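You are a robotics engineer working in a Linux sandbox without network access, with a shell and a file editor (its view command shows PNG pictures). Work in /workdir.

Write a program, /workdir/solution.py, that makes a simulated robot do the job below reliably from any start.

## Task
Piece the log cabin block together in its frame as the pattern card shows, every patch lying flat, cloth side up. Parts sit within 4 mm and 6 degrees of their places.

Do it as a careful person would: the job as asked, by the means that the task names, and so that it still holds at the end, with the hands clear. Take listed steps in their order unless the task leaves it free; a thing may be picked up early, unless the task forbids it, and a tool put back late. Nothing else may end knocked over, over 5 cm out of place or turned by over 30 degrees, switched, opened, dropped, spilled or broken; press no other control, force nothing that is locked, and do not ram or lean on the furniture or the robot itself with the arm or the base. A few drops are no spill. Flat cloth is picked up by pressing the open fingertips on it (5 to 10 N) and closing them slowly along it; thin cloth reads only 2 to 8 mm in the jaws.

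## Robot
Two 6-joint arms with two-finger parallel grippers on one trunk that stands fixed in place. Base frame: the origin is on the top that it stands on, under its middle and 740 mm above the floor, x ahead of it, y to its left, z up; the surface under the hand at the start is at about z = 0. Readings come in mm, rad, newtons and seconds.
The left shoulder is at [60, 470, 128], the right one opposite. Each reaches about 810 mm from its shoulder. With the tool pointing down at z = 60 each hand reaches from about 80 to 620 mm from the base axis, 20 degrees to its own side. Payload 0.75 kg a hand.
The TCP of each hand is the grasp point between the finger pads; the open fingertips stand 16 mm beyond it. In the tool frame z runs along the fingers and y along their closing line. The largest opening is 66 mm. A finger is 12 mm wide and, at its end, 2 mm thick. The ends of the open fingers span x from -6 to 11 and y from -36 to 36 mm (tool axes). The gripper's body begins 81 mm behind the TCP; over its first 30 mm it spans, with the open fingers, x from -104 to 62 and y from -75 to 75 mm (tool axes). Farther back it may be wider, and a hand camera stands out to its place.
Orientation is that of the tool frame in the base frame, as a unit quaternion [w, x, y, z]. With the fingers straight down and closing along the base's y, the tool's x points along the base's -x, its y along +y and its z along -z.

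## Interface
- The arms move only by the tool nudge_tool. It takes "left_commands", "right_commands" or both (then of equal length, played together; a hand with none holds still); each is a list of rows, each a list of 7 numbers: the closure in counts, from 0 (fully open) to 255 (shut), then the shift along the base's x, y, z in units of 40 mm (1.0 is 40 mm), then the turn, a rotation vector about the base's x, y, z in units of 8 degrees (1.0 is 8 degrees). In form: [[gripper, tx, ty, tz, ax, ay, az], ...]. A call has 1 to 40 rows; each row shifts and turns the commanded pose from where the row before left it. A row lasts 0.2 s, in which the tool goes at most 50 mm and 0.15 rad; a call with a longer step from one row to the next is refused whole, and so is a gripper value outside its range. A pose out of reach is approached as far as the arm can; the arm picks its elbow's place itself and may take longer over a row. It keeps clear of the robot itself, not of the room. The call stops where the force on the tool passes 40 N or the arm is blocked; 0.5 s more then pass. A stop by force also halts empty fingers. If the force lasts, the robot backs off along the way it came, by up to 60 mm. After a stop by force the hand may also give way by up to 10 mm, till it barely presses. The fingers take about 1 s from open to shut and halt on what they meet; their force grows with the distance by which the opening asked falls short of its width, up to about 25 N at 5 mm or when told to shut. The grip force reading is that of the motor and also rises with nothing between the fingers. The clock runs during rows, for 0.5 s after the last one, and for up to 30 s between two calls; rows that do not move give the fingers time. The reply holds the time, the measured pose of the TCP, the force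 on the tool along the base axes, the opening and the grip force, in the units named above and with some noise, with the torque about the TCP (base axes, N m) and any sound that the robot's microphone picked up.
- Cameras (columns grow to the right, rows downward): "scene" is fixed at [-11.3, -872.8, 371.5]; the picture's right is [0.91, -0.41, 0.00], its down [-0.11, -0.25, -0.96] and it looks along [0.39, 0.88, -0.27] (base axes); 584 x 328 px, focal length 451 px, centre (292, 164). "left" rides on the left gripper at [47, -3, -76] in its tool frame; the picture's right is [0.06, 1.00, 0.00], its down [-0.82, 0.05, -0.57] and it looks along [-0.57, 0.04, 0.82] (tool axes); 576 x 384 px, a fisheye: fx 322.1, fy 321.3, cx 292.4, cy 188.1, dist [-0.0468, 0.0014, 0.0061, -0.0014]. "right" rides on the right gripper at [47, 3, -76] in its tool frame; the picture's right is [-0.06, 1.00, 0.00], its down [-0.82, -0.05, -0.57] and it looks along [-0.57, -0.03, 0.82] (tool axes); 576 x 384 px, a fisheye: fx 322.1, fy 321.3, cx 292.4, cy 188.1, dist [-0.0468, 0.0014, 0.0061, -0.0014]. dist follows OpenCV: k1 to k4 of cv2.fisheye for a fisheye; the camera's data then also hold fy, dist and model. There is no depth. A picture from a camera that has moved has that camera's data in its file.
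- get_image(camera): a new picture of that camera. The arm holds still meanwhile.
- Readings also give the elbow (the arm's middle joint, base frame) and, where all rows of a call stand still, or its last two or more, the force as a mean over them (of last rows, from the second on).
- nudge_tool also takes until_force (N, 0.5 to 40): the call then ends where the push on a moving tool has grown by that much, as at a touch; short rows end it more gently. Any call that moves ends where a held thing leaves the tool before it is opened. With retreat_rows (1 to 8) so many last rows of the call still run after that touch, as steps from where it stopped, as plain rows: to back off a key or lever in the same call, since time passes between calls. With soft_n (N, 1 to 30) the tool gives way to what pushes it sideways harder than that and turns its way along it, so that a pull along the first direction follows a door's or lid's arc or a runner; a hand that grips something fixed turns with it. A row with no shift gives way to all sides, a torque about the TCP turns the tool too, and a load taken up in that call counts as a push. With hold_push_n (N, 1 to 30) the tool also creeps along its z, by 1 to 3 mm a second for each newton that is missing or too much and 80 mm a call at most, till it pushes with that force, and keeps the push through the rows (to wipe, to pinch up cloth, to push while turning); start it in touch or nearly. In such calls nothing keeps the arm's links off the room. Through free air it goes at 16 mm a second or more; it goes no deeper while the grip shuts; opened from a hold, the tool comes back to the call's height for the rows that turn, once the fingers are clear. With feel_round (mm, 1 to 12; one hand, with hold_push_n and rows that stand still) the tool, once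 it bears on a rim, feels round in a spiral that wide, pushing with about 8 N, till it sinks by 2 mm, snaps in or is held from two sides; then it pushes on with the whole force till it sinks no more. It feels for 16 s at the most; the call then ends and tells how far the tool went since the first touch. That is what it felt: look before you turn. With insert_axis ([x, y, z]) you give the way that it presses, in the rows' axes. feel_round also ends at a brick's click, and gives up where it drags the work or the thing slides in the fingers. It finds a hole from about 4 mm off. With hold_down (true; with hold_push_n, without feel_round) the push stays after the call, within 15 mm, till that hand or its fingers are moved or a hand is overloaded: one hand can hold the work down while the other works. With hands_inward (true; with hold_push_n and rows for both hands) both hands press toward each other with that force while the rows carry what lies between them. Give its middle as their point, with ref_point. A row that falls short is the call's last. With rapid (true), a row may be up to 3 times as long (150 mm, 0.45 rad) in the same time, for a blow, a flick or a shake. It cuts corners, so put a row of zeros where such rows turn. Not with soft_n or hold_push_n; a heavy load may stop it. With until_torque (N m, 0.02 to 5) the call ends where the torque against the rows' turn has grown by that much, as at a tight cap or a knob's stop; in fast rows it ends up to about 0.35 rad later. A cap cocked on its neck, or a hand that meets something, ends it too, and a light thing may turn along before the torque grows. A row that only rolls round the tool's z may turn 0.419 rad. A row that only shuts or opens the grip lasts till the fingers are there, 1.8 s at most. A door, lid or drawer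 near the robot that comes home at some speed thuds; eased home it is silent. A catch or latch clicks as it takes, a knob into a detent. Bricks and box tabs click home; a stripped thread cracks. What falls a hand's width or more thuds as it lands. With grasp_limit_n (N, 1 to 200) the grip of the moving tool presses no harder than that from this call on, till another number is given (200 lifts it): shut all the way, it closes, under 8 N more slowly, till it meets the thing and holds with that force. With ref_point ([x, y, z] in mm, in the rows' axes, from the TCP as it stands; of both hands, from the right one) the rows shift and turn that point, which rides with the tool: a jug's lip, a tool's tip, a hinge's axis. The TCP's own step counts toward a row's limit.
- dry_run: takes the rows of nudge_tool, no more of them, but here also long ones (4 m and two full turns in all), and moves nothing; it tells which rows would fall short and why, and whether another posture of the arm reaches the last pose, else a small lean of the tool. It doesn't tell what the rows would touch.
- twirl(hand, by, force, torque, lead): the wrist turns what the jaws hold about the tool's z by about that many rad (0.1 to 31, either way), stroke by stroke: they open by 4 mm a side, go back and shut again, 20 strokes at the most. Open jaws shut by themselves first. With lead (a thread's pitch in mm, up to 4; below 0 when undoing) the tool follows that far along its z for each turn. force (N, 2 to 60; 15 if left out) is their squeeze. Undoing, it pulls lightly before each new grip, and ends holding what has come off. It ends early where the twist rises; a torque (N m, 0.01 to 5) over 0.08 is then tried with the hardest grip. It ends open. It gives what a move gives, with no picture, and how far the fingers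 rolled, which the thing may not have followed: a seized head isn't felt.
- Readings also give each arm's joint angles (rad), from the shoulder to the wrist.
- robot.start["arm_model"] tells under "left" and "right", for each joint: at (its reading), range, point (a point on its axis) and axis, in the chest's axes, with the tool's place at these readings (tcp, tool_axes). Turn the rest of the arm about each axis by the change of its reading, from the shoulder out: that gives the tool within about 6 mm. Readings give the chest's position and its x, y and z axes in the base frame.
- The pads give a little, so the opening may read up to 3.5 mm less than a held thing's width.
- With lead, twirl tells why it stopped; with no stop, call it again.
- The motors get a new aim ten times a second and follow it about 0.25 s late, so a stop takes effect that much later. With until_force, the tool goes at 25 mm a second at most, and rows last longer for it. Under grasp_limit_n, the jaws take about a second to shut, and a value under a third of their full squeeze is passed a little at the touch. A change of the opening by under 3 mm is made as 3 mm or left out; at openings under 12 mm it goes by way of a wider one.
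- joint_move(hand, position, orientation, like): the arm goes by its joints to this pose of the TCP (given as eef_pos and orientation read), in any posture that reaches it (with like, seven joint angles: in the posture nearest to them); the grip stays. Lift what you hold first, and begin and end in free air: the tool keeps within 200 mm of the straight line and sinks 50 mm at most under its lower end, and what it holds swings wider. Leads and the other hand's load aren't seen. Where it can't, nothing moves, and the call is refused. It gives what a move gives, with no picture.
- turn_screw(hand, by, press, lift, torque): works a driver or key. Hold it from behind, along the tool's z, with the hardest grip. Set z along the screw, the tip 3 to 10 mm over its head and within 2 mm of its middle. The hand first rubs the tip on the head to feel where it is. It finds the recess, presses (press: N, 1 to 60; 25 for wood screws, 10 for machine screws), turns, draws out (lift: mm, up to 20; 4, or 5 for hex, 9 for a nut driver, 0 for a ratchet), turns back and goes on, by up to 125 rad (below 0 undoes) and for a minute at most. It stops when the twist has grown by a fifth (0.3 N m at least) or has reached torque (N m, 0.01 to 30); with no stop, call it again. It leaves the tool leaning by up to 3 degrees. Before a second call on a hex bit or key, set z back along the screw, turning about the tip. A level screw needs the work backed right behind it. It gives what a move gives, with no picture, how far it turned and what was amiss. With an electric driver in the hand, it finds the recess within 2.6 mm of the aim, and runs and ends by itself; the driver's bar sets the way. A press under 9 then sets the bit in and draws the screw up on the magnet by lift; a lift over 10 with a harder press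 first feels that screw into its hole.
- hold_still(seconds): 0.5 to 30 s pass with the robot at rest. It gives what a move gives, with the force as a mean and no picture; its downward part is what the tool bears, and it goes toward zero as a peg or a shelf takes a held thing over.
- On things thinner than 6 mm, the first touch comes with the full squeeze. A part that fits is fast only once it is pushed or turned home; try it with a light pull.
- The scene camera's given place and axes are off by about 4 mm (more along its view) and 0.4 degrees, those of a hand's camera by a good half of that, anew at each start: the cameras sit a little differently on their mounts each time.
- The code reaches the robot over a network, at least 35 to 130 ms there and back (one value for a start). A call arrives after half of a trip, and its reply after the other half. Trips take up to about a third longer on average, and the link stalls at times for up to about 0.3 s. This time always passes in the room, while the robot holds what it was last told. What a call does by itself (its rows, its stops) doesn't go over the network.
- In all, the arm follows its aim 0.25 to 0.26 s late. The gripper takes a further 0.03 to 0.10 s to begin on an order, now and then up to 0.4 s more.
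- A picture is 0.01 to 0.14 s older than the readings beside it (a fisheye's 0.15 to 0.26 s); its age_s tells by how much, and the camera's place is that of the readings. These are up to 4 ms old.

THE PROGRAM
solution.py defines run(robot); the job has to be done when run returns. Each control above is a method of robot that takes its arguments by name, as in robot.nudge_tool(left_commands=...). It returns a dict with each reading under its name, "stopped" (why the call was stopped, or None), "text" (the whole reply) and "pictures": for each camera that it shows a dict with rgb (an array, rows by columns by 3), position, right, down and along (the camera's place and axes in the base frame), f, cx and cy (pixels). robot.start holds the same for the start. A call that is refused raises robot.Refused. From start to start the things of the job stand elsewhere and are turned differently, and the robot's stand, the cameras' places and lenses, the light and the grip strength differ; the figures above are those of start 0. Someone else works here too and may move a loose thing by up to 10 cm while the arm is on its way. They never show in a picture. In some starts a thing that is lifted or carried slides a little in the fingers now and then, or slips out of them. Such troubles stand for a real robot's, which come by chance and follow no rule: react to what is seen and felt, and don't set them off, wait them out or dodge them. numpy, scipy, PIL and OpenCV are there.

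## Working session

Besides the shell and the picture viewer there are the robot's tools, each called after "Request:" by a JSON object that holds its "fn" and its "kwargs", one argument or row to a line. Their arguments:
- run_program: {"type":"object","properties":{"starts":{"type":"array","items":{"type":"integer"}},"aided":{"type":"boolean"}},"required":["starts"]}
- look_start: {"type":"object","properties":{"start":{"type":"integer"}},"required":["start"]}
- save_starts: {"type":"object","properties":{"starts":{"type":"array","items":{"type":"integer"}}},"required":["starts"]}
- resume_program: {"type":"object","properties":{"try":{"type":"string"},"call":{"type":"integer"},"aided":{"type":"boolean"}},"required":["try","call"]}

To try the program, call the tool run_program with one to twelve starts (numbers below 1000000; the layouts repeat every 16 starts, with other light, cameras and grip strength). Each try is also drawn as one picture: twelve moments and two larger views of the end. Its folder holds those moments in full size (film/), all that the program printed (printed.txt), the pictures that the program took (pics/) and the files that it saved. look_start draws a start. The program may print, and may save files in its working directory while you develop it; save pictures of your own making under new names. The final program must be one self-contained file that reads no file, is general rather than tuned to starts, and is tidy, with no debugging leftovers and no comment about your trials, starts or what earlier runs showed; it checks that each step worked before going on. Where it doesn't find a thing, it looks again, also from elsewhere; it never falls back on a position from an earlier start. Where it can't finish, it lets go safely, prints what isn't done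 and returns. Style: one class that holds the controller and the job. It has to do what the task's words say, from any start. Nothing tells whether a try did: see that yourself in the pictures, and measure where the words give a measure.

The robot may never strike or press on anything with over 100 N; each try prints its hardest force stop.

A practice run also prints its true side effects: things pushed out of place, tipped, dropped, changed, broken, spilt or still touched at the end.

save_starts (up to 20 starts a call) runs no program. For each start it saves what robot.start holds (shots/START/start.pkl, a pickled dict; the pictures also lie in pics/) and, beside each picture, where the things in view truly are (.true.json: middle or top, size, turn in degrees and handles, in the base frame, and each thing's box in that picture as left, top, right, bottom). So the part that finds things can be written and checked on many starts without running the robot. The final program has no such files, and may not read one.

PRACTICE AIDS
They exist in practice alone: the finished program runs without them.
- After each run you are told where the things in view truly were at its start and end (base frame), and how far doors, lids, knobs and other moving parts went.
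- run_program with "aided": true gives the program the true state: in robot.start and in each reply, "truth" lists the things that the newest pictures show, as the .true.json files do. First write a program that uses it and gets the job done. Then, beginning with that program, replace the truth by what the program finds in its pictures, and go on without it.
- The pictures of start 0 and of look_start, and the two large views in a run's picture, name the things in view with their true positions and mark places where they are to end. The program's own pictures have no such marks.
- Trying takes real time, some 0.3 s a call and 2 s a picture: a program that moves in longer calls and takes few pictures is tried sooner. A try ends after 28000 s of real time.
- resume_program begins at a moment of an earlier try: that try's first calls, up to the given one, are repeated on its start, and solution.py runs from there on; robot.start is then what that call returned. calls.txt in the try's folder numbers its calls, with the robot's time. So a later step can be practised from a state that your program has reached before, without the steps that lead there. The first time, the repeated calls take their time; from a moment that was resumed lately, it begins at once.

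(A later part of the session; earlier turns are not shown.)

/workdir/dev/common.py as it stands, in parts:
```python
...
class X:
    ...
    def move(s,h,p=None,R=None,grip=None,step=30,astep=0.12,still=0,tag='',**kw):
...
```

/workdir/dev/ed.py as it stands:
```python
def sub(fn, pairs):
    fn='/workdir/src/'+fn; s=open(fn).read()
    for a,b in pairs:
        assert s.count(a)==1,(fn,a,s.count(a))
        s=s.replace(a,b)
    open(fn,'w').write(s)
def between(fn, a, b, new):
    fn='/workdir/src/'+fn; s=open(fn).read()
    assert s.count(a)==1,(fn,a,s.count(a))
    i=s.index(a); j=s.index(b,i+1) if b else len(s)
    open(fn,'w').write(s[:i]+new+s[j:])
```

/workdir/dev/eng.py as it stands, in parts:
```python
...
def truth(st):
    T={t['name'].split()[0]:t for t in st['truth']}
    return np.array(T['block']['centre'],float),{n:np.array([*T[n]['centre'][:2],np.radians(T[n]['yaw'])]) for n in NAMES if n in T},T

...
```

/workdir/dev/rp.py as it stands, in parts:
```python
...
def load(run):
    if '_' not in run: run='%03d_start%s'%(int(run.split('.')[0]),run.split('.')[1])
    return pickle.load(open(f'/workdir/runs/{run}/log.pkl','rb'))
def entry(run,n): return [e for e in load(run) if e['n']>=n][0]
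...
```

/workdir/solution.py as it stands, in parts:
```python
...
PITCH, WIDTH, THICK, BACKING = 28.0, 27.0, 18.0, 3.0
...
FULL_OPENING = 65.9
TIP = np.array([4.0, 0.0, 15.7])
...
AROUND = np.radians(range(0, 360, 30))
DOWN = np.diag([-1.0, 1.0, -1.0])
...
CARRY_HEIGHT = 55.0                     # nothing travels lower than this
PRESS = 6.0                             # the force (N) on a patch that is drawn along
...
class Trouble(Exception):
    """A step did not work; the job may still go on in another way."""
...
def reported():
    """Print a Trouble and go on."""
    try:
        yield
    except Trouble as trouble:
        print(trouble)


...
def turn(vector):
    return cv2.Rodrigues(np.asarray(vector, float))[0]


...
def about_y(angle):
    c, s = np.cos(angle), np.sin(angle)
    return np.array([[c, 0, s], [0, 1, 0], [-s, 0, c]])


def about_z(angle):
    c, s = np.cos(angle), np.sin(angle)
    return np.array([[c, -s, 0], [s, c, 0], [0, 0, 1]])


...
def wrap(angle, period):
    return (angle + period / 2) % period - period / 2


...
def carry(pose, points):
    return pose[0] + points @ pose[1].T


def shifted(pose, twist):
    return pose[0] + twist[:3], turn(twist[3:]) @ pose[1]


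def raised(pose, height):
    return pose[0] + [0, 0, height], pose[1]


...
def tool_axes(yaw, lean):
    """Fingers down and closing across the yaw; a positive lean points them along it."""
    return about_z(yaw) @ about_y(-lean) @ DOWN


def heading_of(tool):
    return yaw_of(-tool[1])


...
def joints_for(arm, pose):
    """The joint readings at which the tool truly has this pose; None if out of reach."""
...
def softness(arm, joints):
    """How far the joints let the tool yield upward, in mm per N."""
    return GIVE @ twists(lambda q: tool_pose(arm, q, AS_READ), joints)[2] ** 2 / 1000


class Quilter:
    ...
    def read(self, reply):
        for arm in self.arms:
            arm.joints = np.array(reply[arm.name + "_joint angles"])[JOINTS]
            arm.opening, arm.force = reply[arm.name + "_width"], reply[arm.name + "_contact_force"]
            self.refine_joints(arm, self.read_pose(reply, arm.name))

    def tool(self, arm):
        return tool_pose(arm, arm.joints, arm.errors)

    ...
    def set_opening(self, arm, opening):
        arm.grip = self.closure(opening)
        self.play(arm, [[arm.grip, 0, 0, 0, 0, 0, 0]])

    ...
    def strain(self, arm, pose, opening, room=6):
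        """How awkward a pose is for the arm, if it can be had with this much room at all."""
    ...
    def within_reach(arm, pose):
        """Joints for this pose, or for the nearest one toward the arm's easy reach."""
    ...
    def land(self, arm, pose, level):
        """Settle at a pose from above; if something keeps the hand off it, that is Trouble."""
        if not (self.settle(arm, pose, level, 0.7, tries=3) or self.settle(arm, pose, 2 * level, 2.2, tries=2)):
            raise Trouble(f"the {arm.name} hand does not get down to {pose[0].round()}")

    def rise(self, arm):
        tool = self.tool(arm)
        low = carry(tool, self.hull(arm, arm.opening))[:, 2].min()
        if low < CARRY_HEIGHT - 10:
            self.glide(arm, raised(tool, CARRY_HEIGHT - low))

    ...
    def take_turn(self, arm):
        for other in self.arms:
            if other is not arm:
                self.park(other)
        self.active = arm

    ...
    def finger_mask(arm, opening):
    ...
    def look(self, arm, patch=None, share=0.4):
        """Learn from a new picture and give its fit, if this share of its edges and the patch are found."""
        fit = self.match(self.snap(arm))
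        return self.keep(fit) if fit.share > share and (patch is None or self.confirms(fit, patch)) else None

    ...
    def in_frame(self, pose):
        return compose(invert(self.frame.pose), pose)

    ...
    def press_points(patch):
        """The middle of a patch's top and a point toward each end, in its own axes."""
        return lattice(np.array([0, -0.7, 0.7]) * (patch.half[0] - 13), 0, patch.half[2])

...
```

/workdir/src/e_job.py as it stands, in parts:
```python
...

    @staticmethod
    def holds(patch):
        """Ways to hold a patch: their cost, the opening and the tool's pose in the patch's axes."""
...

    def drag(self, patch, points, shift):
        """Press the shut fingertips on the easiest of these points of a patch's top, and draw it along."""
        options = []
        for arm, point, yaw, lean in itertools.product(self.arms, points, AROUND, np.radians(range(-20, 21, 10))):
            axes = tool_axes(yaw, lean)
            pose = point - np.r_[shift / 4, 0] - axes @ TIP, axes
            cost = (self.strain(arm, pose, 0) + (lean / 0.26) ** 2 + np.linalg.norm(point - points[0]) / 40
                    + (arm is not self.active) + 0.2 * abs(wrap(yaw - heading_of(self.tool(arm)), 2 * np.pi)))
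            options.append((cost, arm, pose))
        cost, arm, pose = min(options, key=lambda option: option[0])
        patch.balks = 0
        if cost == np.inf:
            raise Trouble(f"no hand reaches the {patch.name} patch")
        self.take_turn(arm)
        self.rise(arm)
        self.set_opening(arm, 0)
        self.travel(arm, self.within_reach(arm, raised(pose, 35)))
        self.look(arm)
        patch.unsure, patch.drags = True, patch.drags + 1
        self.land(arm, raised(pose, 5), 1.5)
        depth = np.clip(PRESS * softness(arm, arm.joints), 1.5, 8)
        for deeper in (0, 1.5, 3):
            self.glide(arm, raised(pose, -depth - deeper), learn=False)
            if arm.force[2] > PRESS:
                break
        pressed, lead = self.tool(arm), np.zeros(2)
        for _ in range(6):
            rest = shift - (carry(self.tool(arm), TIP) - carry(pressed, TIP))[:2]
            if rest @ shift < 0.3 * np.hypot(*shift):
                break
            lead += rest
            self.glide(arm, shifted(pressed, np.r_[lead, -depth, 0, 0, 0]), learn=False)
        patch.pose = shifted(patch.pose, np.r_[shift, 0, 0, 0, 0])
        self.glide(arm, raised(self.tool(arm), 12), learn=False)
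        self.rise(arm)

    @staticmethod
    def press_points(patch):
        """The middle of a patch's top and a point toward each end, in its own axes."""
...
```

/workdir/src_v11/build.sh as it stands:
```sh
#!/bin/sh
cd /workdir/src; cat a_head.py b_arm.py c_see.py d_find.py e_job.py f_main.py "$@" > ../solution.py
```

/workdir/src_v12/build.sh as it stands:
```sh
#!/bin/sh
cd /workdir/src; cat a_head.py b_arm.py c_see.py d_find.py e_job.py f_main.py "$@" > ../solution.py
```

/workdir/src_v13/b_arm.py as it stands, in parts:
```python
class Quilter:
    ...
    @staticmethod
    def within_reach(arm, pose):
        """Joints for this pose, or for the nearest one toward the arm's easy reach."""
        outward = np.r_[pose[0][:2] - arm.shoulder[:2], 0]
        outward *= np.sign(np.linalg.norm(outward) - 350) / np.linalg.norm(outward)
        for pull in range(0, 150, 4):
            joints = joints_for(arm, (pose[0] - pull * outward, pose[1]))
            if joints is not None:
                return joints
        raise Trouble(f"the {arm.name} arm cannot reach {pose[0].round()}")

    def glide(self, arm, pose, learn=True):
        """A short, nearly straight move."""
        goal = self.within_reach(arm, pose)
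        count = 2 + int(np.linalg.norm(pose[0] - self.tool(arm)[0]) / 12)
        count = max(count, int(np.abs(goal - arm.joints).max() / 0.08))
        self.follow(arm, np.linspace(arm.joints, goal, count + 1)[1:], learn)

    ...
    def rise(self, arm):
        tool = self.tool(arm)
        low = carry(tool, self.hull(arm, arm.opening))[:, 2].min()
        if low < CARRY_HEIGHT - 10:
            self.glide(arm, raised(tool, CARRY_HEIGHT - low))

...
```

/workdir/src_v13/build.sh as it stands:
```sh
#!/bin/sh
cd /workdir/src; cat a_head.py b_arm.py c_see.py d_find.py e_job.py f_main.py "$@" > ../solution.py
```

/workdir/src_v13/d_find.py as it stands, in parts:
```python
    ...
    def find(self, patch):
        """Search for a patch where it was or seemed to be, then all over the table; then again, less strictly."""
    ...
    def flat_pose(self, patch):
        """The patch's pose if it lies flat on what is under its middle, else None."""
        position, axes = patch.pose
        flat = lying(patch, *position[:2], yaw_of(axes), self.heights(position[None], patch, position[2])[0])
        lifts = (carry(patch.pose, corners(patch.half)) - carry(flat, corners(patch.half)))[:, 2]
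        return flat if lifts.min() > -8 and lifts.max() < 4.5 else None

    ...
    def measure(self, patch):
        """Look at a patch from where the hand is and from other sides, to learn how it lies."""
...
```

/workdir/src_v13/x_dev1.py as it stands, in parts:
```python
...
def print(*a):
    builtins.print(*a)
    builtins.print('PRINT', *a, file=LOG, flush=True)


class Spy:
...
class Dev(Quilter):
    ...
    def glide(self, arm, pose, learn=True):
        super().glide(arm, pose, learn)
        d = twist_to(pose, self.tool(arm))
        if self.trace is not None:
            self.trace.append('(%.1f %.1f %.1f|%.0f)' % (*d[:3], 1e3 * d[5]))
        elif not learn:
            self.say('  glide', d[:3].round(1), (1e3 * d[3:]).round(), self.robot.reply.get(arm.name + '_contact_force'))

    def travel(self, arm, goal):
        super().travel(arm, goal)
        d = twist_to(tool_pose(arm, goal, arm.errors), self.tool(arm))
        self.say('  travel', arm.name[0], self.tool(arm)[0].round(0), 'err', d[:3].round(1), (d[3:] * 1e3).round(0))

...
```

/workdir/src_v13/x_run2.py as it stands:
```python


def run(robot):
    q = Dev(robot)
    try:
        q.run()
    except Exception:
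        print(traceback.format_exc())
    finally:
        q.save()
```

```bash
cd /workdir/dev && python3 - <<'E'
from ed import *
sub('d_find.py',[('''        return flat if lifts.min() > -8 and lifts.max() < 4.5 else None''','''        return flat if lifts.min() > -8 and (lifts.max() < 4.5 or lifts.mean() < 1.5) else None''')])
E
cat > mkstate.py <<'E'
"""mkstate.py run n -> src/x_state.py holding the controller's state after the look at call n"""
from rp import *
import base64,zlib
e=entry(sys.argv[1],int(sys.argv[2])); st=copy.deepcopy(e['state'])
if 'after' in e:
    for a,x in zip(st['arms'],e['after']['errors']): a.errors=x.copy()
    for b in [st['frame'],*st['patches']]: b.pose=e['after']['poses'][b.name]
lens={}
for x in load(sys.argv[1]):
    lens[x['arm']]={k:v for k,v in x['picture'].items() if k!='rgb'}
open('/workdir/src/x_state.py','w').write('''

import base64, zlib
def resumed(robot):
    st, lens = pickle.loads(zlib.decompress(base64.b64decode(%r)))
    q = Dev.__new__(Dev)
    q.__dict__.update(st)
    q.robot, q.record, q.idents = Spy(robot), [], []
    for a in q.arms:
        a.lens = dict(lens[a.name], rgb=np.zeros((384, 576, 3)))
        a.blind = q.finger_mask(a, FULL_OPENING)
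    return q
'''%base64.b64encode(zlib.compress(pickle.dumps((st,lens)))))
print(e['n'])
E
python3 mkstate.py 25.45 421; sed -n 415,424p ../runs/025_start45/calls.txt | cut -c1-150
cat > ../src/x_run8.py <<'E'


def run(robot):
    q = resumed(robot)
    patch = [p for p in q.patches if p.name == 'yellow'][0]
    def drag(shift, depth, pieces, lean_pick=None):
        self = q
        point = carry(patch.pose, q.press_points(patch))[0]
        arm, options = q.arms[0], []
        for yaw, lean in itertools.product(AROUND, np.radians(range(-20, 21, 10))):
            axes = tool_axes(yaw, lean)
            pose = point - np.r_[shift / 4, 0] - axes @ TIP, axes
            cost = self.strain(arm, pose, 0) + (lean / 0.26) ** 2 + 0.2 * abs(wrap(yaw - heading_of(self.tool(arm)), 2 * np.pi))
            if lean_pick is not None:
                cost += 3 * abs(wrap(yaw - lean_pick, 2 * np.pi))
            options.append((cost, yaw, lean, pose))
        cost, yaw, lean, pose = min(options, key=lambda o: o[0])
        self.take_turn(arm); self.rise(arm); self.set_opening(arm, 0)
        self.travel(arm, self.within_reach(arm, raised(pose, 35)))
        self.look(arm)
        t0 = np.array(q.robot.truth['yellow']['centre'])
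        self.land(arm, raised(pose, 5), 1.5)
        self.glide(arm, raised(pose, -depth), learn=False)
        pressed, lead, fs = self.tool(arm), np.zeros(2), [arm.force]
        for i in range(pieces):
            self.glide(arm, shifted(pressed, np.r_[shift * (i + 1) / pieces, -depth, 0, 0, 0]), learn=False)
            fs.append(arm.force)
        tip = carry(self.tool(arm), TIP) - carry(pressed, TIP)
        self.glide(arm, raised(self.tool(arm), 12), learn=False)
        self.rise(arm)
        patch.pose = shifted(patch.pose, np.r_[shift / 2, 0, 0, 0, 0])
        q.measure(patch)
        t1 = np.array(q.robot.truth['yellow']['centre'])
        print('want', shift, 'depth', depth, 'pieces', pieces, 'yaw %.0f lean %.0f' % (np.degrees(yaw), np.degrees(lean)), 'tip', tip.round(1), 'moved', (t1 - t0)[:2], 'F', [np.round(f).tolist() for f in fs[:3]])
    try:
        for depth, pieces, pick in ((8, 1, None), (16, 1, None), (8, 6, None), (3, 1, None), (8, 1, np.pi), (8, 1, np.pi / 2)):
            for s in (-1, 1):
                with reported():
                    if patch.pose is None:
                        q.find(patch)
                    drag(s * np.array([16.0, 0]) * (1 if s < 0 else 0.6), depth, pieces, pick)
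    except Exception:
        print(traceback.format_exc())
E
cd ../src && ./build.sh x_dev1.py x_state.py x_run8.py && python3 -m py_compile ../solution.py && echo ok
```

```text
421
415 776.1 s nudge_tool
416 777.5 s nudge_tool
417 778.7 s nudge_tool
418 779.9 s nudge_tool
419 780.2 s get_image
420 789.2 s nudge_tool
421 789.5 s get_image
422 795.7 s nudge_tool
423 797.2 s nudge_tool
424 802.6 s nudge_tool
ok
```

Request:
{"fn": "resume_program", "kwargs": {
  "try": "025_start45",
  "call": 421,
  "aided": true
}}

```text
start 45: the program ran to its end; ended at 1103 s after 154 calls; force stops 0; side effects: none; picture: runs/026_start45/film.png
truly, at the start (base frame, mm): red patch square middle [494.0, 415.0, 9.0], turned 77.0 degrees; cream patch square middle [478.0, -344.0, 9.0], turned -155.0 degrees; yellow patch strip middle [635.0, 363.0, 9.0], turned -143.0 degrees; green patch strip middle [589.0, -212.0, 9.0], turned -90.0 degrees; teal patch strip middle [484.0, -221.0, 9.0], turned 16.0 degrees; pink patch strip middle [339.0, 426.0, 9.0], turned -17.0 degrees; white patch strip middle [426.0, -144.0, 9.0], turned 177.0 degrees; blue patch strip middle [225.0, 471.0, 9.0], turned -106.0 degrees; purple patch strip middle [436.0, 292.0, 9.0], turned 44.0 degrees; orange patch strip middle [284.0, -323.0, 9.0], turned -29.0 degrees; beige patch strip middle [262.0, 309.0, 9.0], turned -145.0 degrees; brown patch strip middle [155.0, -150.0, 9.0], turned 177.0 degrees; black patch strip middle [240.0, 172.0, 9.0], turned 172.0 degrees; block frame middle [360.0, 5.0, 9.0], turned -90.0 degrees; pattern card middle [612.0, 80.0, 133.0], turned -89.0 degrees
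truly, at the end (base frame, mm): red patch square middle [494.0, 415.0, 9.0], turned 77.0 degrees; cream patch square middle [478.0, -344.0, 9.0], turned -155.0 degrees; yellow patch strip middle [632.0, 362.0, 9.0], turned -143.0 degrees; green patch strip middle [375.0, 35.0, 17.0], turned -180.0 degrees; teal patch strip middle [331.0, 4.0, 17.0], turned 90.0 degrees; pink patch strip middle [362.0, -52.0, 17.0], turned -179.0 degrees; white patch strip middle [418.0, -8.0, 17.0], turned 90.0 degrees; blue patch strip middle [375.0, 63.0, 17.0], turned 0.0 degrees; purple patch strip middle [303.0, 5.0, 17.0], turned -90.0 degrees; orange patch strip middle [359.0, -80.0, 17.0], turned 0.0 degrees; beige patch strip middle [446.0, -7.0, 17.0], turned -90.0 degrees; brown patch strip middle [373.0, 90.0, 17.0], turned 0.0 degrees; black patch strip middle [275.0, 5.0, 17.0], turned 90.0 degrees; pattern card middle [612.0, 80.0, 133.0], turned -89.0 degrees
want [-16.  -0.] depth 8 pieces 1 yaw 120 lean -20 tip [-13.    0.1   0.6] moved [-4.  1.] F [[-3.0, -0.0, 10.0], [6.0, 0.0, 2.0]]
want [9.6 0. ] depth 8 pieces 1 yaw 120 lean -20 tip [11.4 -1.3  0.2] moved [ 3. -1.] F [[-2.0, 1.0, 8.0], [-6.0, 1.0, 5.0]]
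want [-16.  -0.] depth 16 pieces 1 yaw 120 lean -20 tip [-9.6 -0.4  0.3] moved [-2.  0.] F [[-2.0, 0.0, 17.0], [7.0, 0.0, 4.0]]
want [9.6 0. ] depth 16 pieces 1 yaw 120 lean -20 tip [15.9 -2.6  0.2] moved [3. 0.] F [[-4.0, 2.0, 18.0], [-7.0, 1.0, 12.0]]
want [-16.  -0.] depth 8 pieces 6 yaw 120 lean -20 tip [-10.4   0.4   0.2] moved [-2.  0.] F [[-1.0, 2.0, 13.0], [6.0, 0.0, 2.0], [6.0, 0.0, 3.0]]
want [9.6 0. ] depth 8 pieces 6 yaw 120 lean -20 tip [12.3 -1.  -0.1] moved [2. 0.] F [[-1.0, -0.0, 10.0], [-6.0, 1.0, 6.0], [-6.0, 0.0, 10.0]]
want [-16.  -0.] depth 3 pieces 1 yaw 120 lean -20 tip [-14.9  -0.    0. ] moved [-4. -1.] F [[-0.0, 0.0, 8.0], [6.0, 0.0, -0.0]]
want [9.6 0. ] depth 3 pieces 1 yaw 120 lean -20 tip [11.  -0.7  0.3] moved [3. 0.] F [[1.0, 0.0, 6.0], [-6.0, 0.0, 2.0]]
want [-16.  -0.] depth 8 pieces 1 yaw 120 lean -20 tip [-12.5  -0.3   0.2] moved [-3.  0.] F [[-2.0, 2.0, 10.0], [7.0, -0.0, 2.0]]
want [9.6 0. ] depth 8 pieces 1 yaw 120 lean -20 tip [11.8 -1.2  0.4] moved [3. 0.] F [[-2.0, 1.0, 10.0], [-6.0, 1.0, 6.0]]
want [-16.  -0.] depth 8 pieces 1 yaw 90 lean -20 tip [-13.2  -0.1   0.6] moved [-4.  0.] F [[-6.0, 1.0, 10.0], [8.0, -1.0, 3.0]]
want [9.6 0. ] depth 8 pieces 1 yaw 90 lean -20 tip [10.4 -1.2  0.1] moved [2. 0.] F [[7.0, -0.0, 4.0], [-8.0, 1.0, 7.0]]
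```

```bash
cd /workdir/src && python3 - <<'E'
s=open('x_run8.py').read()
s=s.replace("'yellow'","'red'").replace("def drag(shift, depth, pieces, lean_pick=None):","def drag(shift, depth, pieces, lean_pick, lean0):").replace("np.radians(range(-20, 21, 10))","[np.radians(lean0)]")
a=s.index("        for depth, pieces, pick in"); b=s.index("    except Exception")
s=s[:a]+'''        for lean0, pick in ((-20, 0), (-10, 0), (0, 0), (10, 0), (20, 0), (-20, np.pi / 2), (0, np.pi / 2), (20, np.pi / 2)):
            for s in (-1, 1):
                with reported():
                    if patch.pose is None:
                        q.find(patch)
                    drag(s * np.array([12.0, 0]), 5, 1, pick, lean0)
'''+s[b:]
s=s.replace("shift / 2, 0, 0, 0, 0","shift * 0.6, 0, 0, 0, 0")
open('x_run8.py','w').write(s)
E
./build.sh x_dev1.py x_state.py x_run8.py && python3 -m py_compile ../solution.py && echo ok
```

```text
ok
```

Request:
{"fn": "resume_program", "kwargs": {
  "try": "025_start45",
  "call": 421,
  "aided": true
}}

```text
start 45: the program ran to its end; ended at 1175 s after 192 calls; force stops 0; side effects: none; picture: runs/027_start45/film.png
truly, at the start (base frame, mm): red patch square middle [494.0, 415.0, 9.0], turned 77.0 degrees; cream patch square middle [478.0, -344.0, 9.0], turned -155.0 degrees; yellow patch strip middle [635.0, 363.0, 9.0], turned -143.0 degrees; green patch strip middle [589.0, -212.0, 9.0], turned -90.0 degrees; teal patch strip middle [484.0, -221.0, 9.0], turned 16.0 degrees; pink patch strip middle [339.0, 426.0, 9.0], turned -17.0 degrees; white patch strip middle [426.0, -144.0, 9.0], turned 177.0 degrees; blue patch strip middle [225.0, 471.0, 9.0], turned -106.0 degrees; purple patch strip middle [436.0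, 292.0, 9.0], turned 44.0 degrees; orange patch strip middle [284.0, -323.0, 9.0], turned -29.0 degrees; beige patch strip middle [262.0, 309.0, 9.0], turned -145.0 degrees; brown patch strip middle [155.0, -150.0, 9.0], turned 177.0 degrees; black patch strip middle [240.0, 172.0, 9.0], turned 172.0 degrees; block frame middle [360.0, 5.0, 9.0], turned -90.0 degrees; pattern card middle [612.0, 80.0, 133.0], turned -89.0 degrees
truly, at the end (base frame, mm): red patch square middle [509.0, 413.0, 9.0], turned 77.0 degrees; cream patch square middle [478.0, -344.0, 9.0], turned -155.0 degrees; yellow patch strip middle [635.0, 363.0, 9.0], turned -143.0 degrees; green patch strip middle [375.0, 35.0, 17.0], turned -180.0 degrees; teal patch strip middle [331.0, 4.0, 17.0], turned 90.0 degrees; pink patch strip middle [362.0, -52.0, 17.0], turned -179.0 degrees; white patch strip middle [418.0, -8.0, 17.0], turned 90.0 degrees; blue patch strip middle [375.0, 63.0, 17.0], turned 0.0 degrees; purple patch strip middle [303.0, 5.0, 17.0], turned -90.0 degrees; orange patch strip middle [359.0, -80.0, 17.0], turned 0.0 degrees; beige patch strip middle [446.0, -7.0, 17.0], turned -90.0 degrees; brown patch strip middle [373.0, 90.0, 17.0], turned 0.0 degrees; black patch strip middle [275.0, 5.0, 17.0], turned 90.0 degrees; pattern card middle [612.0, 80.0, 133.0], turned -89.0 degrees
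want [-12.  -0.] depth 5 pieces 1 yaw 0 lean -20 tip [-10.7   0.5   0.2] moved [-1.  0.] F [[-0.0, 0.0, 15.0], [5.0, -0.0, 4.0]]
want [12.  0.] depth 5 pieces 1 yaw 0 lean -20 tip [12.7 -1.6  0.3] moved [1. 0.] F [[-3.0, 1.0, 12.0], [-3.0, -0.0, 8.0]]
want [-12.  -0.] depth 5 pieces 1 yaw 0 lean -10 tip [-8.9 -0.5  0.2] moved [-1.  0.] F [[1.0, 0.0, 12.0], [5.0, -0.0, 4.0]]
want [12.  0.] depth 5 pieces 1 yaw 0 lean -10 tip [12.4 -1.1 -0.1] moved [1. 0.] F [[-2.0, 1.0, 10.0], [-4.0, 0.0, 7.0]]
want [-12.  -0.] depth 5 pieces 1 yaw 0 lean 0 tip [-7.6  0.4  0.2] moved [-4.  0.] F [[-4.0, 2.0, 12.0], [4.0, -1.0, 3.0]]
want [12.  0.] depth 5 pieces 1 yaw 0 lean 0 tip [12.4 -1.3  0.1] moved [10. -1.] F [[-4.0, 0.0, 17.0], [-7.0, 0.0, 9.0]]
want [-12.  -0.] depth 5 pieces 1 yaw 0 lean 10 tip [-8.6  0.8  0.3] moved [-3.  1.] F [[-2.0, 0.0, 12.0], [5.0, -1.0, 3.0]]
want [12.  0.] depth 5 pieces 1 yaw 0 lean 10 tip [13.6 -1.   0.4] moved [ 4. -1.] F [[-2.0, 0.0, 15.0], [-5.0, 0.0, 6.0]]
want [-12.  -0.] depth 5 pieces 1 yaw 0 lean 20 tip [-8.3 -0.2  0.2] moved [-2.  0.] F [[-2.0, 0.0, 10.0], [4.0, 0.0, 2.0]]
want [12.  0.] depth 5 pieces 1 yaw 0 lean 20 tip [14.4 -1.8  0.2] moved [ 4. -1.] F [[-3.0, -0.0, 12.0], [-4.0, 0.0, 6.0]]
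want [-12.  -0.] depth 5 pieces 1 yaw 90 lean -20 tip [-9.   0.   0.2] moved [-3.  1.] F [[-4.0, -0.0, 13.0], [4.0, 1.0, 3.0]]
want [12.  0.] depth 5 pieces 1 yaw 90 lean -20 tip [13.  -1.1  0.4] moved [2. 0.] F [[-2.0, 1.0, 15.0], [-4.0, 0.0, 9.0]]
want [-12.  -0.] depth 5 pieces 1 yaw 90 lean 0 tip [-8.9  0.6  0.3] moved [-4.  0.] F [[-2.0, 1.0, 10.0], [4.0, -0.0, 2.0]]
want [12.  0.] depth 5 pieces 1 yaw 90 lean 0 tip [13.8 -1.1 -0. ] moved [10. -1.] F [[-3.0, 0.0, 12.0], [-6.0, -0.0, 8.0]]
want [-12.  -0.] depth 5 pieces 1 yaw 90 lean 20 tip [-8.7  1.1  0.4] moved [-2.  0.] F [[-3.0, -1.0, 12.0], [4.0, -0.0, 4.0]]
want [12.  0.] depth 5 pieces 1 yaw 90 lean 20 tip [12.8 -1.7  0.6] moved [3. 0.] F [[-3.0, -1.0, 16.0], [-5.0, -0.0, 7.0]]
```

```bash
cd /workdir/src && cat > x_run8.py <<'E'


def run(robot):
    q = resumed(robot)
    P = {p.name: p for p in q.patches}
    def drag(patch, arm, shift, depth, yaw, lean, roll):
        self = q
        point = carry(patch.pose, q.press_points(patch))[0]
        axes = about_z(np.radians(yaw)) @ about_y(-np.radians(lean)) @ turn([np.radians(roll), 0, 0]) @ DOWN
        pose = point - np.r_[shift / 4, 0] - axes @ TIP, axes
        if joints_for(arm, pose) is None:
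            return print('out of reach', patch.name, yaw, lean, roll)
        self.take_turn(arm); self.rise(arm); self.set_opening(arm, 0)
        self.travel(arm, self.within_reach(arm, raised(pose, 35)))
        self.look(arm)
        t0 = q.in_frame(patch.pose)[0]
        self.land(arm, raised(pose, 5), 1.5)
        self.glide(arm, raised(pose, -depth), learn=False)
        pressed, lead, fs = self.tool(arm), np.zeros(2), [arm.force]
        for _ in range(6):
            rest = shift - (carry(self.tool(arm), TIP) - carry(pressed, TIP))[:2]
            if rest @ shift < 0.3 * np.hypot(*shift):
                break
            lead += rest
            self.glide(arm, shifted(pressed, np.r_[lead, -depth, 0, 0, 0]), learn=False)
            fs.append(arm.force)
        tip = carry(self.tool(arm), TIP) - carry(pressed, TIP)
        self.glide(arm, raised(self.tool(arm), 12), learn=False)
        self.rise(arm)
        patch.pose = shifted(patch.pose, np.r_[shift / 2, 0, 0, 0, 0])
        q.measure(patch)
        t1 = q.in_frame(patch.pose)[0]
        print(patch.name, arm.name[0], 'want', shift, 'd', depth, 'ylr', yaw, lean, roll, 'tip', tip[:2].round(1), 'moved', (t1 - t0)[:2].round(1), 'F', np.round(fs[0][2]), np.round(fs[-1]))
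    L, R = q.arms
    try:
        for name, arm, size, depth, yaw, lean, roll in (
                ('teal', L, 4, 5, -60, 0, 0), ('teal', L, 4, 2.5, -60, 0, 0), ('teal', L, 4, 5, -60, 10, 0), ('teal', L, 4, 5, -60, -10, 0), ('teal', L, 4, 5, 30, 0, 15), ('teal', L, 4, 5, 30, 0, -15),
                ('white', L, -4, 6, -60, 10, 0), ('white', L, -4, 6, 120, -10, 0), ('white', L, -4, 6, 30, 0, -10), ('white', L, -4, 6, 30, 0, 10), ('white', L, -4, 6, -60, 0, 0)):
            for s in (1, -1):
                with reported():
                    if P[name].pose is None:
                        q.find(P[name])
                    drag(P[name], arm, s * np.array([size, 0.0]), depth, yaw, lean, roll)
    except Exception:
        print(traceback.format_exc())
E
./build.sh x_dev1.py x_state.py x_run8.py && python3 -m py_compile ../solution.py && echo ok
```

```text
ok
```

Request:
{"fn": "resume_program", "kwargs": {
  "try": "025_start45",
  "call": 421,
  "aided": true
}}

```text
start 45: the program ran to its end; ended at 1184 s after 218 calls; force stops 0; side effects: none; picture: runs/028_start45/film.png
truly, at the start (base frame, mm): red patch square middle [494.0, 415.0, 9.0], turned 77.0 degrees; cream patch square middle [478.0, -344.0, 9.0], turned -155.0 degrees; yellow patch strip middle [635.0, 363.0, 9.0], turned -143.0 degrees; green patch strip middle [589.0, -212.0, 9.0], turned -90.0 degrees; teal patch strip middle [484.0, -221.0, 9.0], turned 16.0 degrees; pink patch strip middle [339.0, 426.0, 9.0], turned -17.0 degrees; white patch strip middle [426.0, -144.0, 9.0], turned 177.0 degrees; blue patch strip middle [225.0, 471.0, 9.0], turned -106.0 degrees; purple patch strip middle [436.0, 292.0, 9.0], turned 44.0 degrees; orange patch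 strip middle [284.0, -323.0, 9.0], turned -29.0 degrees; beige patch strip middle [262.0, 309.0, 9.0], turned -145.0 degrees; brown patch strip middle [155.0, -150.0, 9.0], turned 177.0 degrees; black patch strip middle [240.0, 172.0, 9.0], turned 172.0 degrees; block frame middle [360.0, 5.0, 9.0], turned -90.0 degrees; pattern card middle [612.0, 80.0, 133.0], turned -89.0 degrees
truly, at the end (base frame, mm): red patch square middle [494.0, 415.0, 9.0], turned 77.0 degrees; cream patch square middle [478.0, -344.0, 9.0], turned -155.0 degrees; yellow patch strip middle [635.0, 363.0, 9.0], turned -143.0 degrees; green patch strip middle [373.0, 36.0, 17.0], turned -180.0 degrees; teal patch strip middle [331.0, 4.0, 17.0], turned 91.0 degrees; pink patch strip middle [359.0, -52.0, 17.0], turned -180.0 degrees; white patch strip middle [415.0, -7.0, 17.0], turned 90.0 degrees; blue patch strip middle [375.0, 63.0, 17.0], turned 0.0 degrees; purple patch strip middle [302.0, 5.0, 17.0], turned -90.0 degrees; orange patch strip middle [359.0, -80.0, 17.0], turned 0.0 degrees; beige patch strip middle [446.0, -7.0, 17.0], turned -90.0 degrees; brown patch strip middle [373.0, 90.0, 17.0], turned 0.0 degrees; black patch strip middle [275.0, 5.0, 17.0], turned 90.0 degrees; block frame middle [360.0, 5.0, 9.0], turned -90.0 degrees; pattern card middle [612.0, 80.0, 133.0], turned -89.0 degrees
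teal l want [4. 0.] d 5 ylr -60 0 0 tip [5.4 0.8] moved [ 3.1 -1.1] F 14.0 [ 2. -6.  2.]
teal l want [-4. -0.] d 5 ylr -60 0 0 tip [-2.5  1. ] moved [-2.5  0.5] F 14.0 [ 6. -6. 10.]
teal l want [4. 0.] d 2.5 ylr -60 0 0 tip [ 4.1 -0.4] moved [ 2.2 -1. ] F 6.0 [ 4. -7.  0.]
teal l want [-4. -0.] d 2.5 ylr -60 0 0 tip [-4.2  0.9] moved [-2.8  0.8] F 10.0 [1. 0. 6.]
teal l want [4. 0.] d 5 ylr -60 10 0 tip [ 5.9 -0.5] moved [ 1.3 -0.5] F 10.0 [-3.  4.  4.]
teal l want [-4. -0.] d 5 ylr -60 10 0 tip [-7.6  0.3] moved [-1.8  0.1] F 12.0 [ 2. -5.  2.]
teal l want [4. 0.] d 5 ylr -60 -10 0 tip [ 3.9 -0.7] moved [ 0.5 -0.3] F 7.0 [ 3. -9.  1.]
teal l want [-4. -0.] d 5 ylr -60 -10 0 tip [-3.9 -0. ] moved [-0.3 -0.6] F 14.0 [-2.  4.  5.]
out of reach teal 30 0 15
out of reach teal 30 0 15
teal l want [4. 0.] d 5 ylr 30 0 -15 tip [5.1 1.4] moved [0.7 0.9] F 5.0 [ 3. -4.  1.]
teal l want [-4. -0.] d 5 ylr 30 0 -15 tip [-4.7  0.3] moved [-0.3 -0.1] F 6.0 [ 2. -4.  0.]
white l want [-4.  0.] d 6 ylr -60 10 0 tip [-4.  -1.2] moved [-1.3 -0.5] F 12.0 [ 4. -4.  1.]
white l want [ 4. -0.] d 6 ylr -60 10 0 tip [4.2 0.2] moved [ 1.  -0.1] F 8.0 [-4.  3.  3.]
white l want [-4.  0.] d 6 ylr 120 -10 0 tip [-25.5  26.5] moved [-3.5  2. ] F 7.0 [ 3. -6. -0.]
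white l want [ 4. -0.] d 6 ylr 120 -10 0 tip [ 3.9 -3.5] moved [ 1.3 -1. ] F 12.0 [-3.  5.  4.]
white l want [-4.  0.] d 6 ylr 30 0 -10 tip [-4.6  0.4] moved [-0.9 -0. ] F 6.0 [ 5. -5.  0.]
white l want [ 4. -0.] d 6 ylr 30 0 -10 tip [ 3.9 -0. ] moved [0.7 0.2] F 5.0 [-3.  4.  4.]
out of reach white 30 0 10
out of reach white 30 0 10
out of reach white -60 0 0
out of reach white -60 0 0
```

```bash
cd /workdir/dev && python3 - <<'E'
from ed import *
between('e_job.py','''    def drag(self, patch, points, shift):''','''    @staticmethod
    def press_points''','''    def drag(self, patch, points, shift):
        """Press the shut fingertips on the easiest of these points of a patch's top, and draw it along."""
        options = []
        for arm, point, yaw, lean in itertools.product(self.arms, points, AROUND, np.radians(range(-20, 21, 10))):
            slip = 0.7 if lean else 0.15  # only upright fingers bear on their pads
            stroke, axes = shift * min(1 / (1 - slip), WIDTH / np.hypot(*shift)), tool_axes(yaw, lean)
            pose = point - np.r_[slip * stroke / 2, 0] - axes @ TIP, axes
            cost = (self.strain(arm, pose, 0) + 8 * slip + (lean / 0.26) ** 2 + np.linalg.norm(point - points[0]) / 40
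                    + (arm is not self.active) + 0.2 * abs(wrap(yaw - heading_of(self.tool(arm)), 2 * np.pi)))
            options.append((cost, arm, pose, stroke, slip))
        cost, arm, pose, stroke, slip = min(options, key=lambda option: option[0])
        patch.balks = 0
        if cost == np.inf:
            raise Trouble(f"no hand reaches the {patch.name} patch")
        self.take_turn(arm)
        self.rise(arm)
        self.set_opening(arm, 0)
        self.travel(arm, self.within_reach(arm, raised(pose, 35)))
        self.look(arm)
        patch.unsure, patch.drags = True, patch.drags + 1
        self.land(arm, raised(pose, 5), 1.5)
        depth = np.clip(PRESS * softness(arm, arm.joints), 1.5, 8)
        for deeper in (0, 1.5, 3):
            self.glide(arm, raised(pose, -depth - deeper), learn=False)
            if arm.force[2] > PRESS:
                break
        pressed, lead = self.tool(arm), np.zeros(2)
        for _ in range(6):
            rest = stroke - (carry(self.tool(arm), TIP) - carry(pressed, TIP))[:2]
            if rest @ stroke < 0.3 * np.hypot(*stroke):
                break
            lead += rest
            self.glide(arm, shifted(pressed, np.r_[lead, -depth, 0, 0, 0]), learn=False)
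        patch.pose = shifted(patch.pose, np.r_[(1 - slip) * stroke, 0, 0, 0, 0])
        self.glide(arm, raised(self.tool(arm), 12), learn=False)
        self.rise(arm)

''')
sub('b_arm.py',[('''    def within_reach(arm, pose):
        """Joints for this pose, or for the nearest one toward the arm's easy reach."""''','''    def within_reach(arm, pose, stray=150):
        """Joints for this pose, or for the nearest one toward the arm's easy reach."""'''),
('''range(0, 150, 4)''','''range(0, stray, 4)'''),
('''    def glide(self, arm, pose, learn=True):
        """A short, nearly straight move."""
        goal = self.within_reach(arm, pose)''','''    def glide(self, arm, pose, learn=True, stray=14):
        """A short, nearly straight move."""
        goal = self.within_reach(arm, pose, stray)'''),
('''self.glide(arm, raised(tool, CARRY_HEIGHT - low))''','''self.glide(arm, raised(tool, CARRY_HEIGHT - low), stray=150)''')])
sub('x_dev1.py',[('''    def glide(self, arm, pose, learn=True):
        super().glide(arm, pose, learn)''','''    def glide(self, arm, pose, learn=True, **k):
        super().glide(arm, pose, learn, **k)''')])
E
cd ../src && ./build.sh x_dev1.py x_run2.py && python3 -m py_compile ../solution.py && echo ok; cat x_run6.py
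```

```text
ok


class Drop(Dev):
    """lets patches fall on the way, to practise the recovery"""
    armed = None

    def __init__(self, robot):
        super().__init__(robot)
        self.rng = np.random.default_rng(int(abs(robot.start['left_eef_pos'][0] * 1000 + robot.start['left_contact_force'][0] * 100)))
        self.dropped = set()

    def lay(self, patch, goal):
        if patch.name not in self.dropped and self.rng.random() < 0.5 and self.robot.t < 1800:
            self.dropped.add(patch.name)
            arm = patch.holder
            here = self.pose_of(patch)
            f = min(1, self.rng.uniform(0.4, 1.1))
            t = twist_to(here, goal) * f
            pose = shifted(here, t)
            roll = self.rng.uniform(-0.7, 0.7) * (self.rng.random() < 0.4)
            pose = pose[0], pose[1] @ turn([roll, self.rng.uniform(-0.15, 0.15), 0])
            if self.strain(arm, self.holding(patch, pose, 40), 30, 10) < np.inf:
                self.bring_over(patch, pose)
                self.say('DROP', patch.name, self.pose_of(patch)[0].round(), 'roll %.0f' % np.degrees(roll))
                place = self.pose_of(patch)[0]
                self.forget(patch, place)
                self.set_opening(arm, 50)
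                raise Trouble('dropped ' + patch.name)
        super().lay(patch, goal)


def run(robot):
    q = Drop(robot)
    try:
        q.run()
    except Exception:
        print(traceback.format_exc())
    finally:
        q.save()
```

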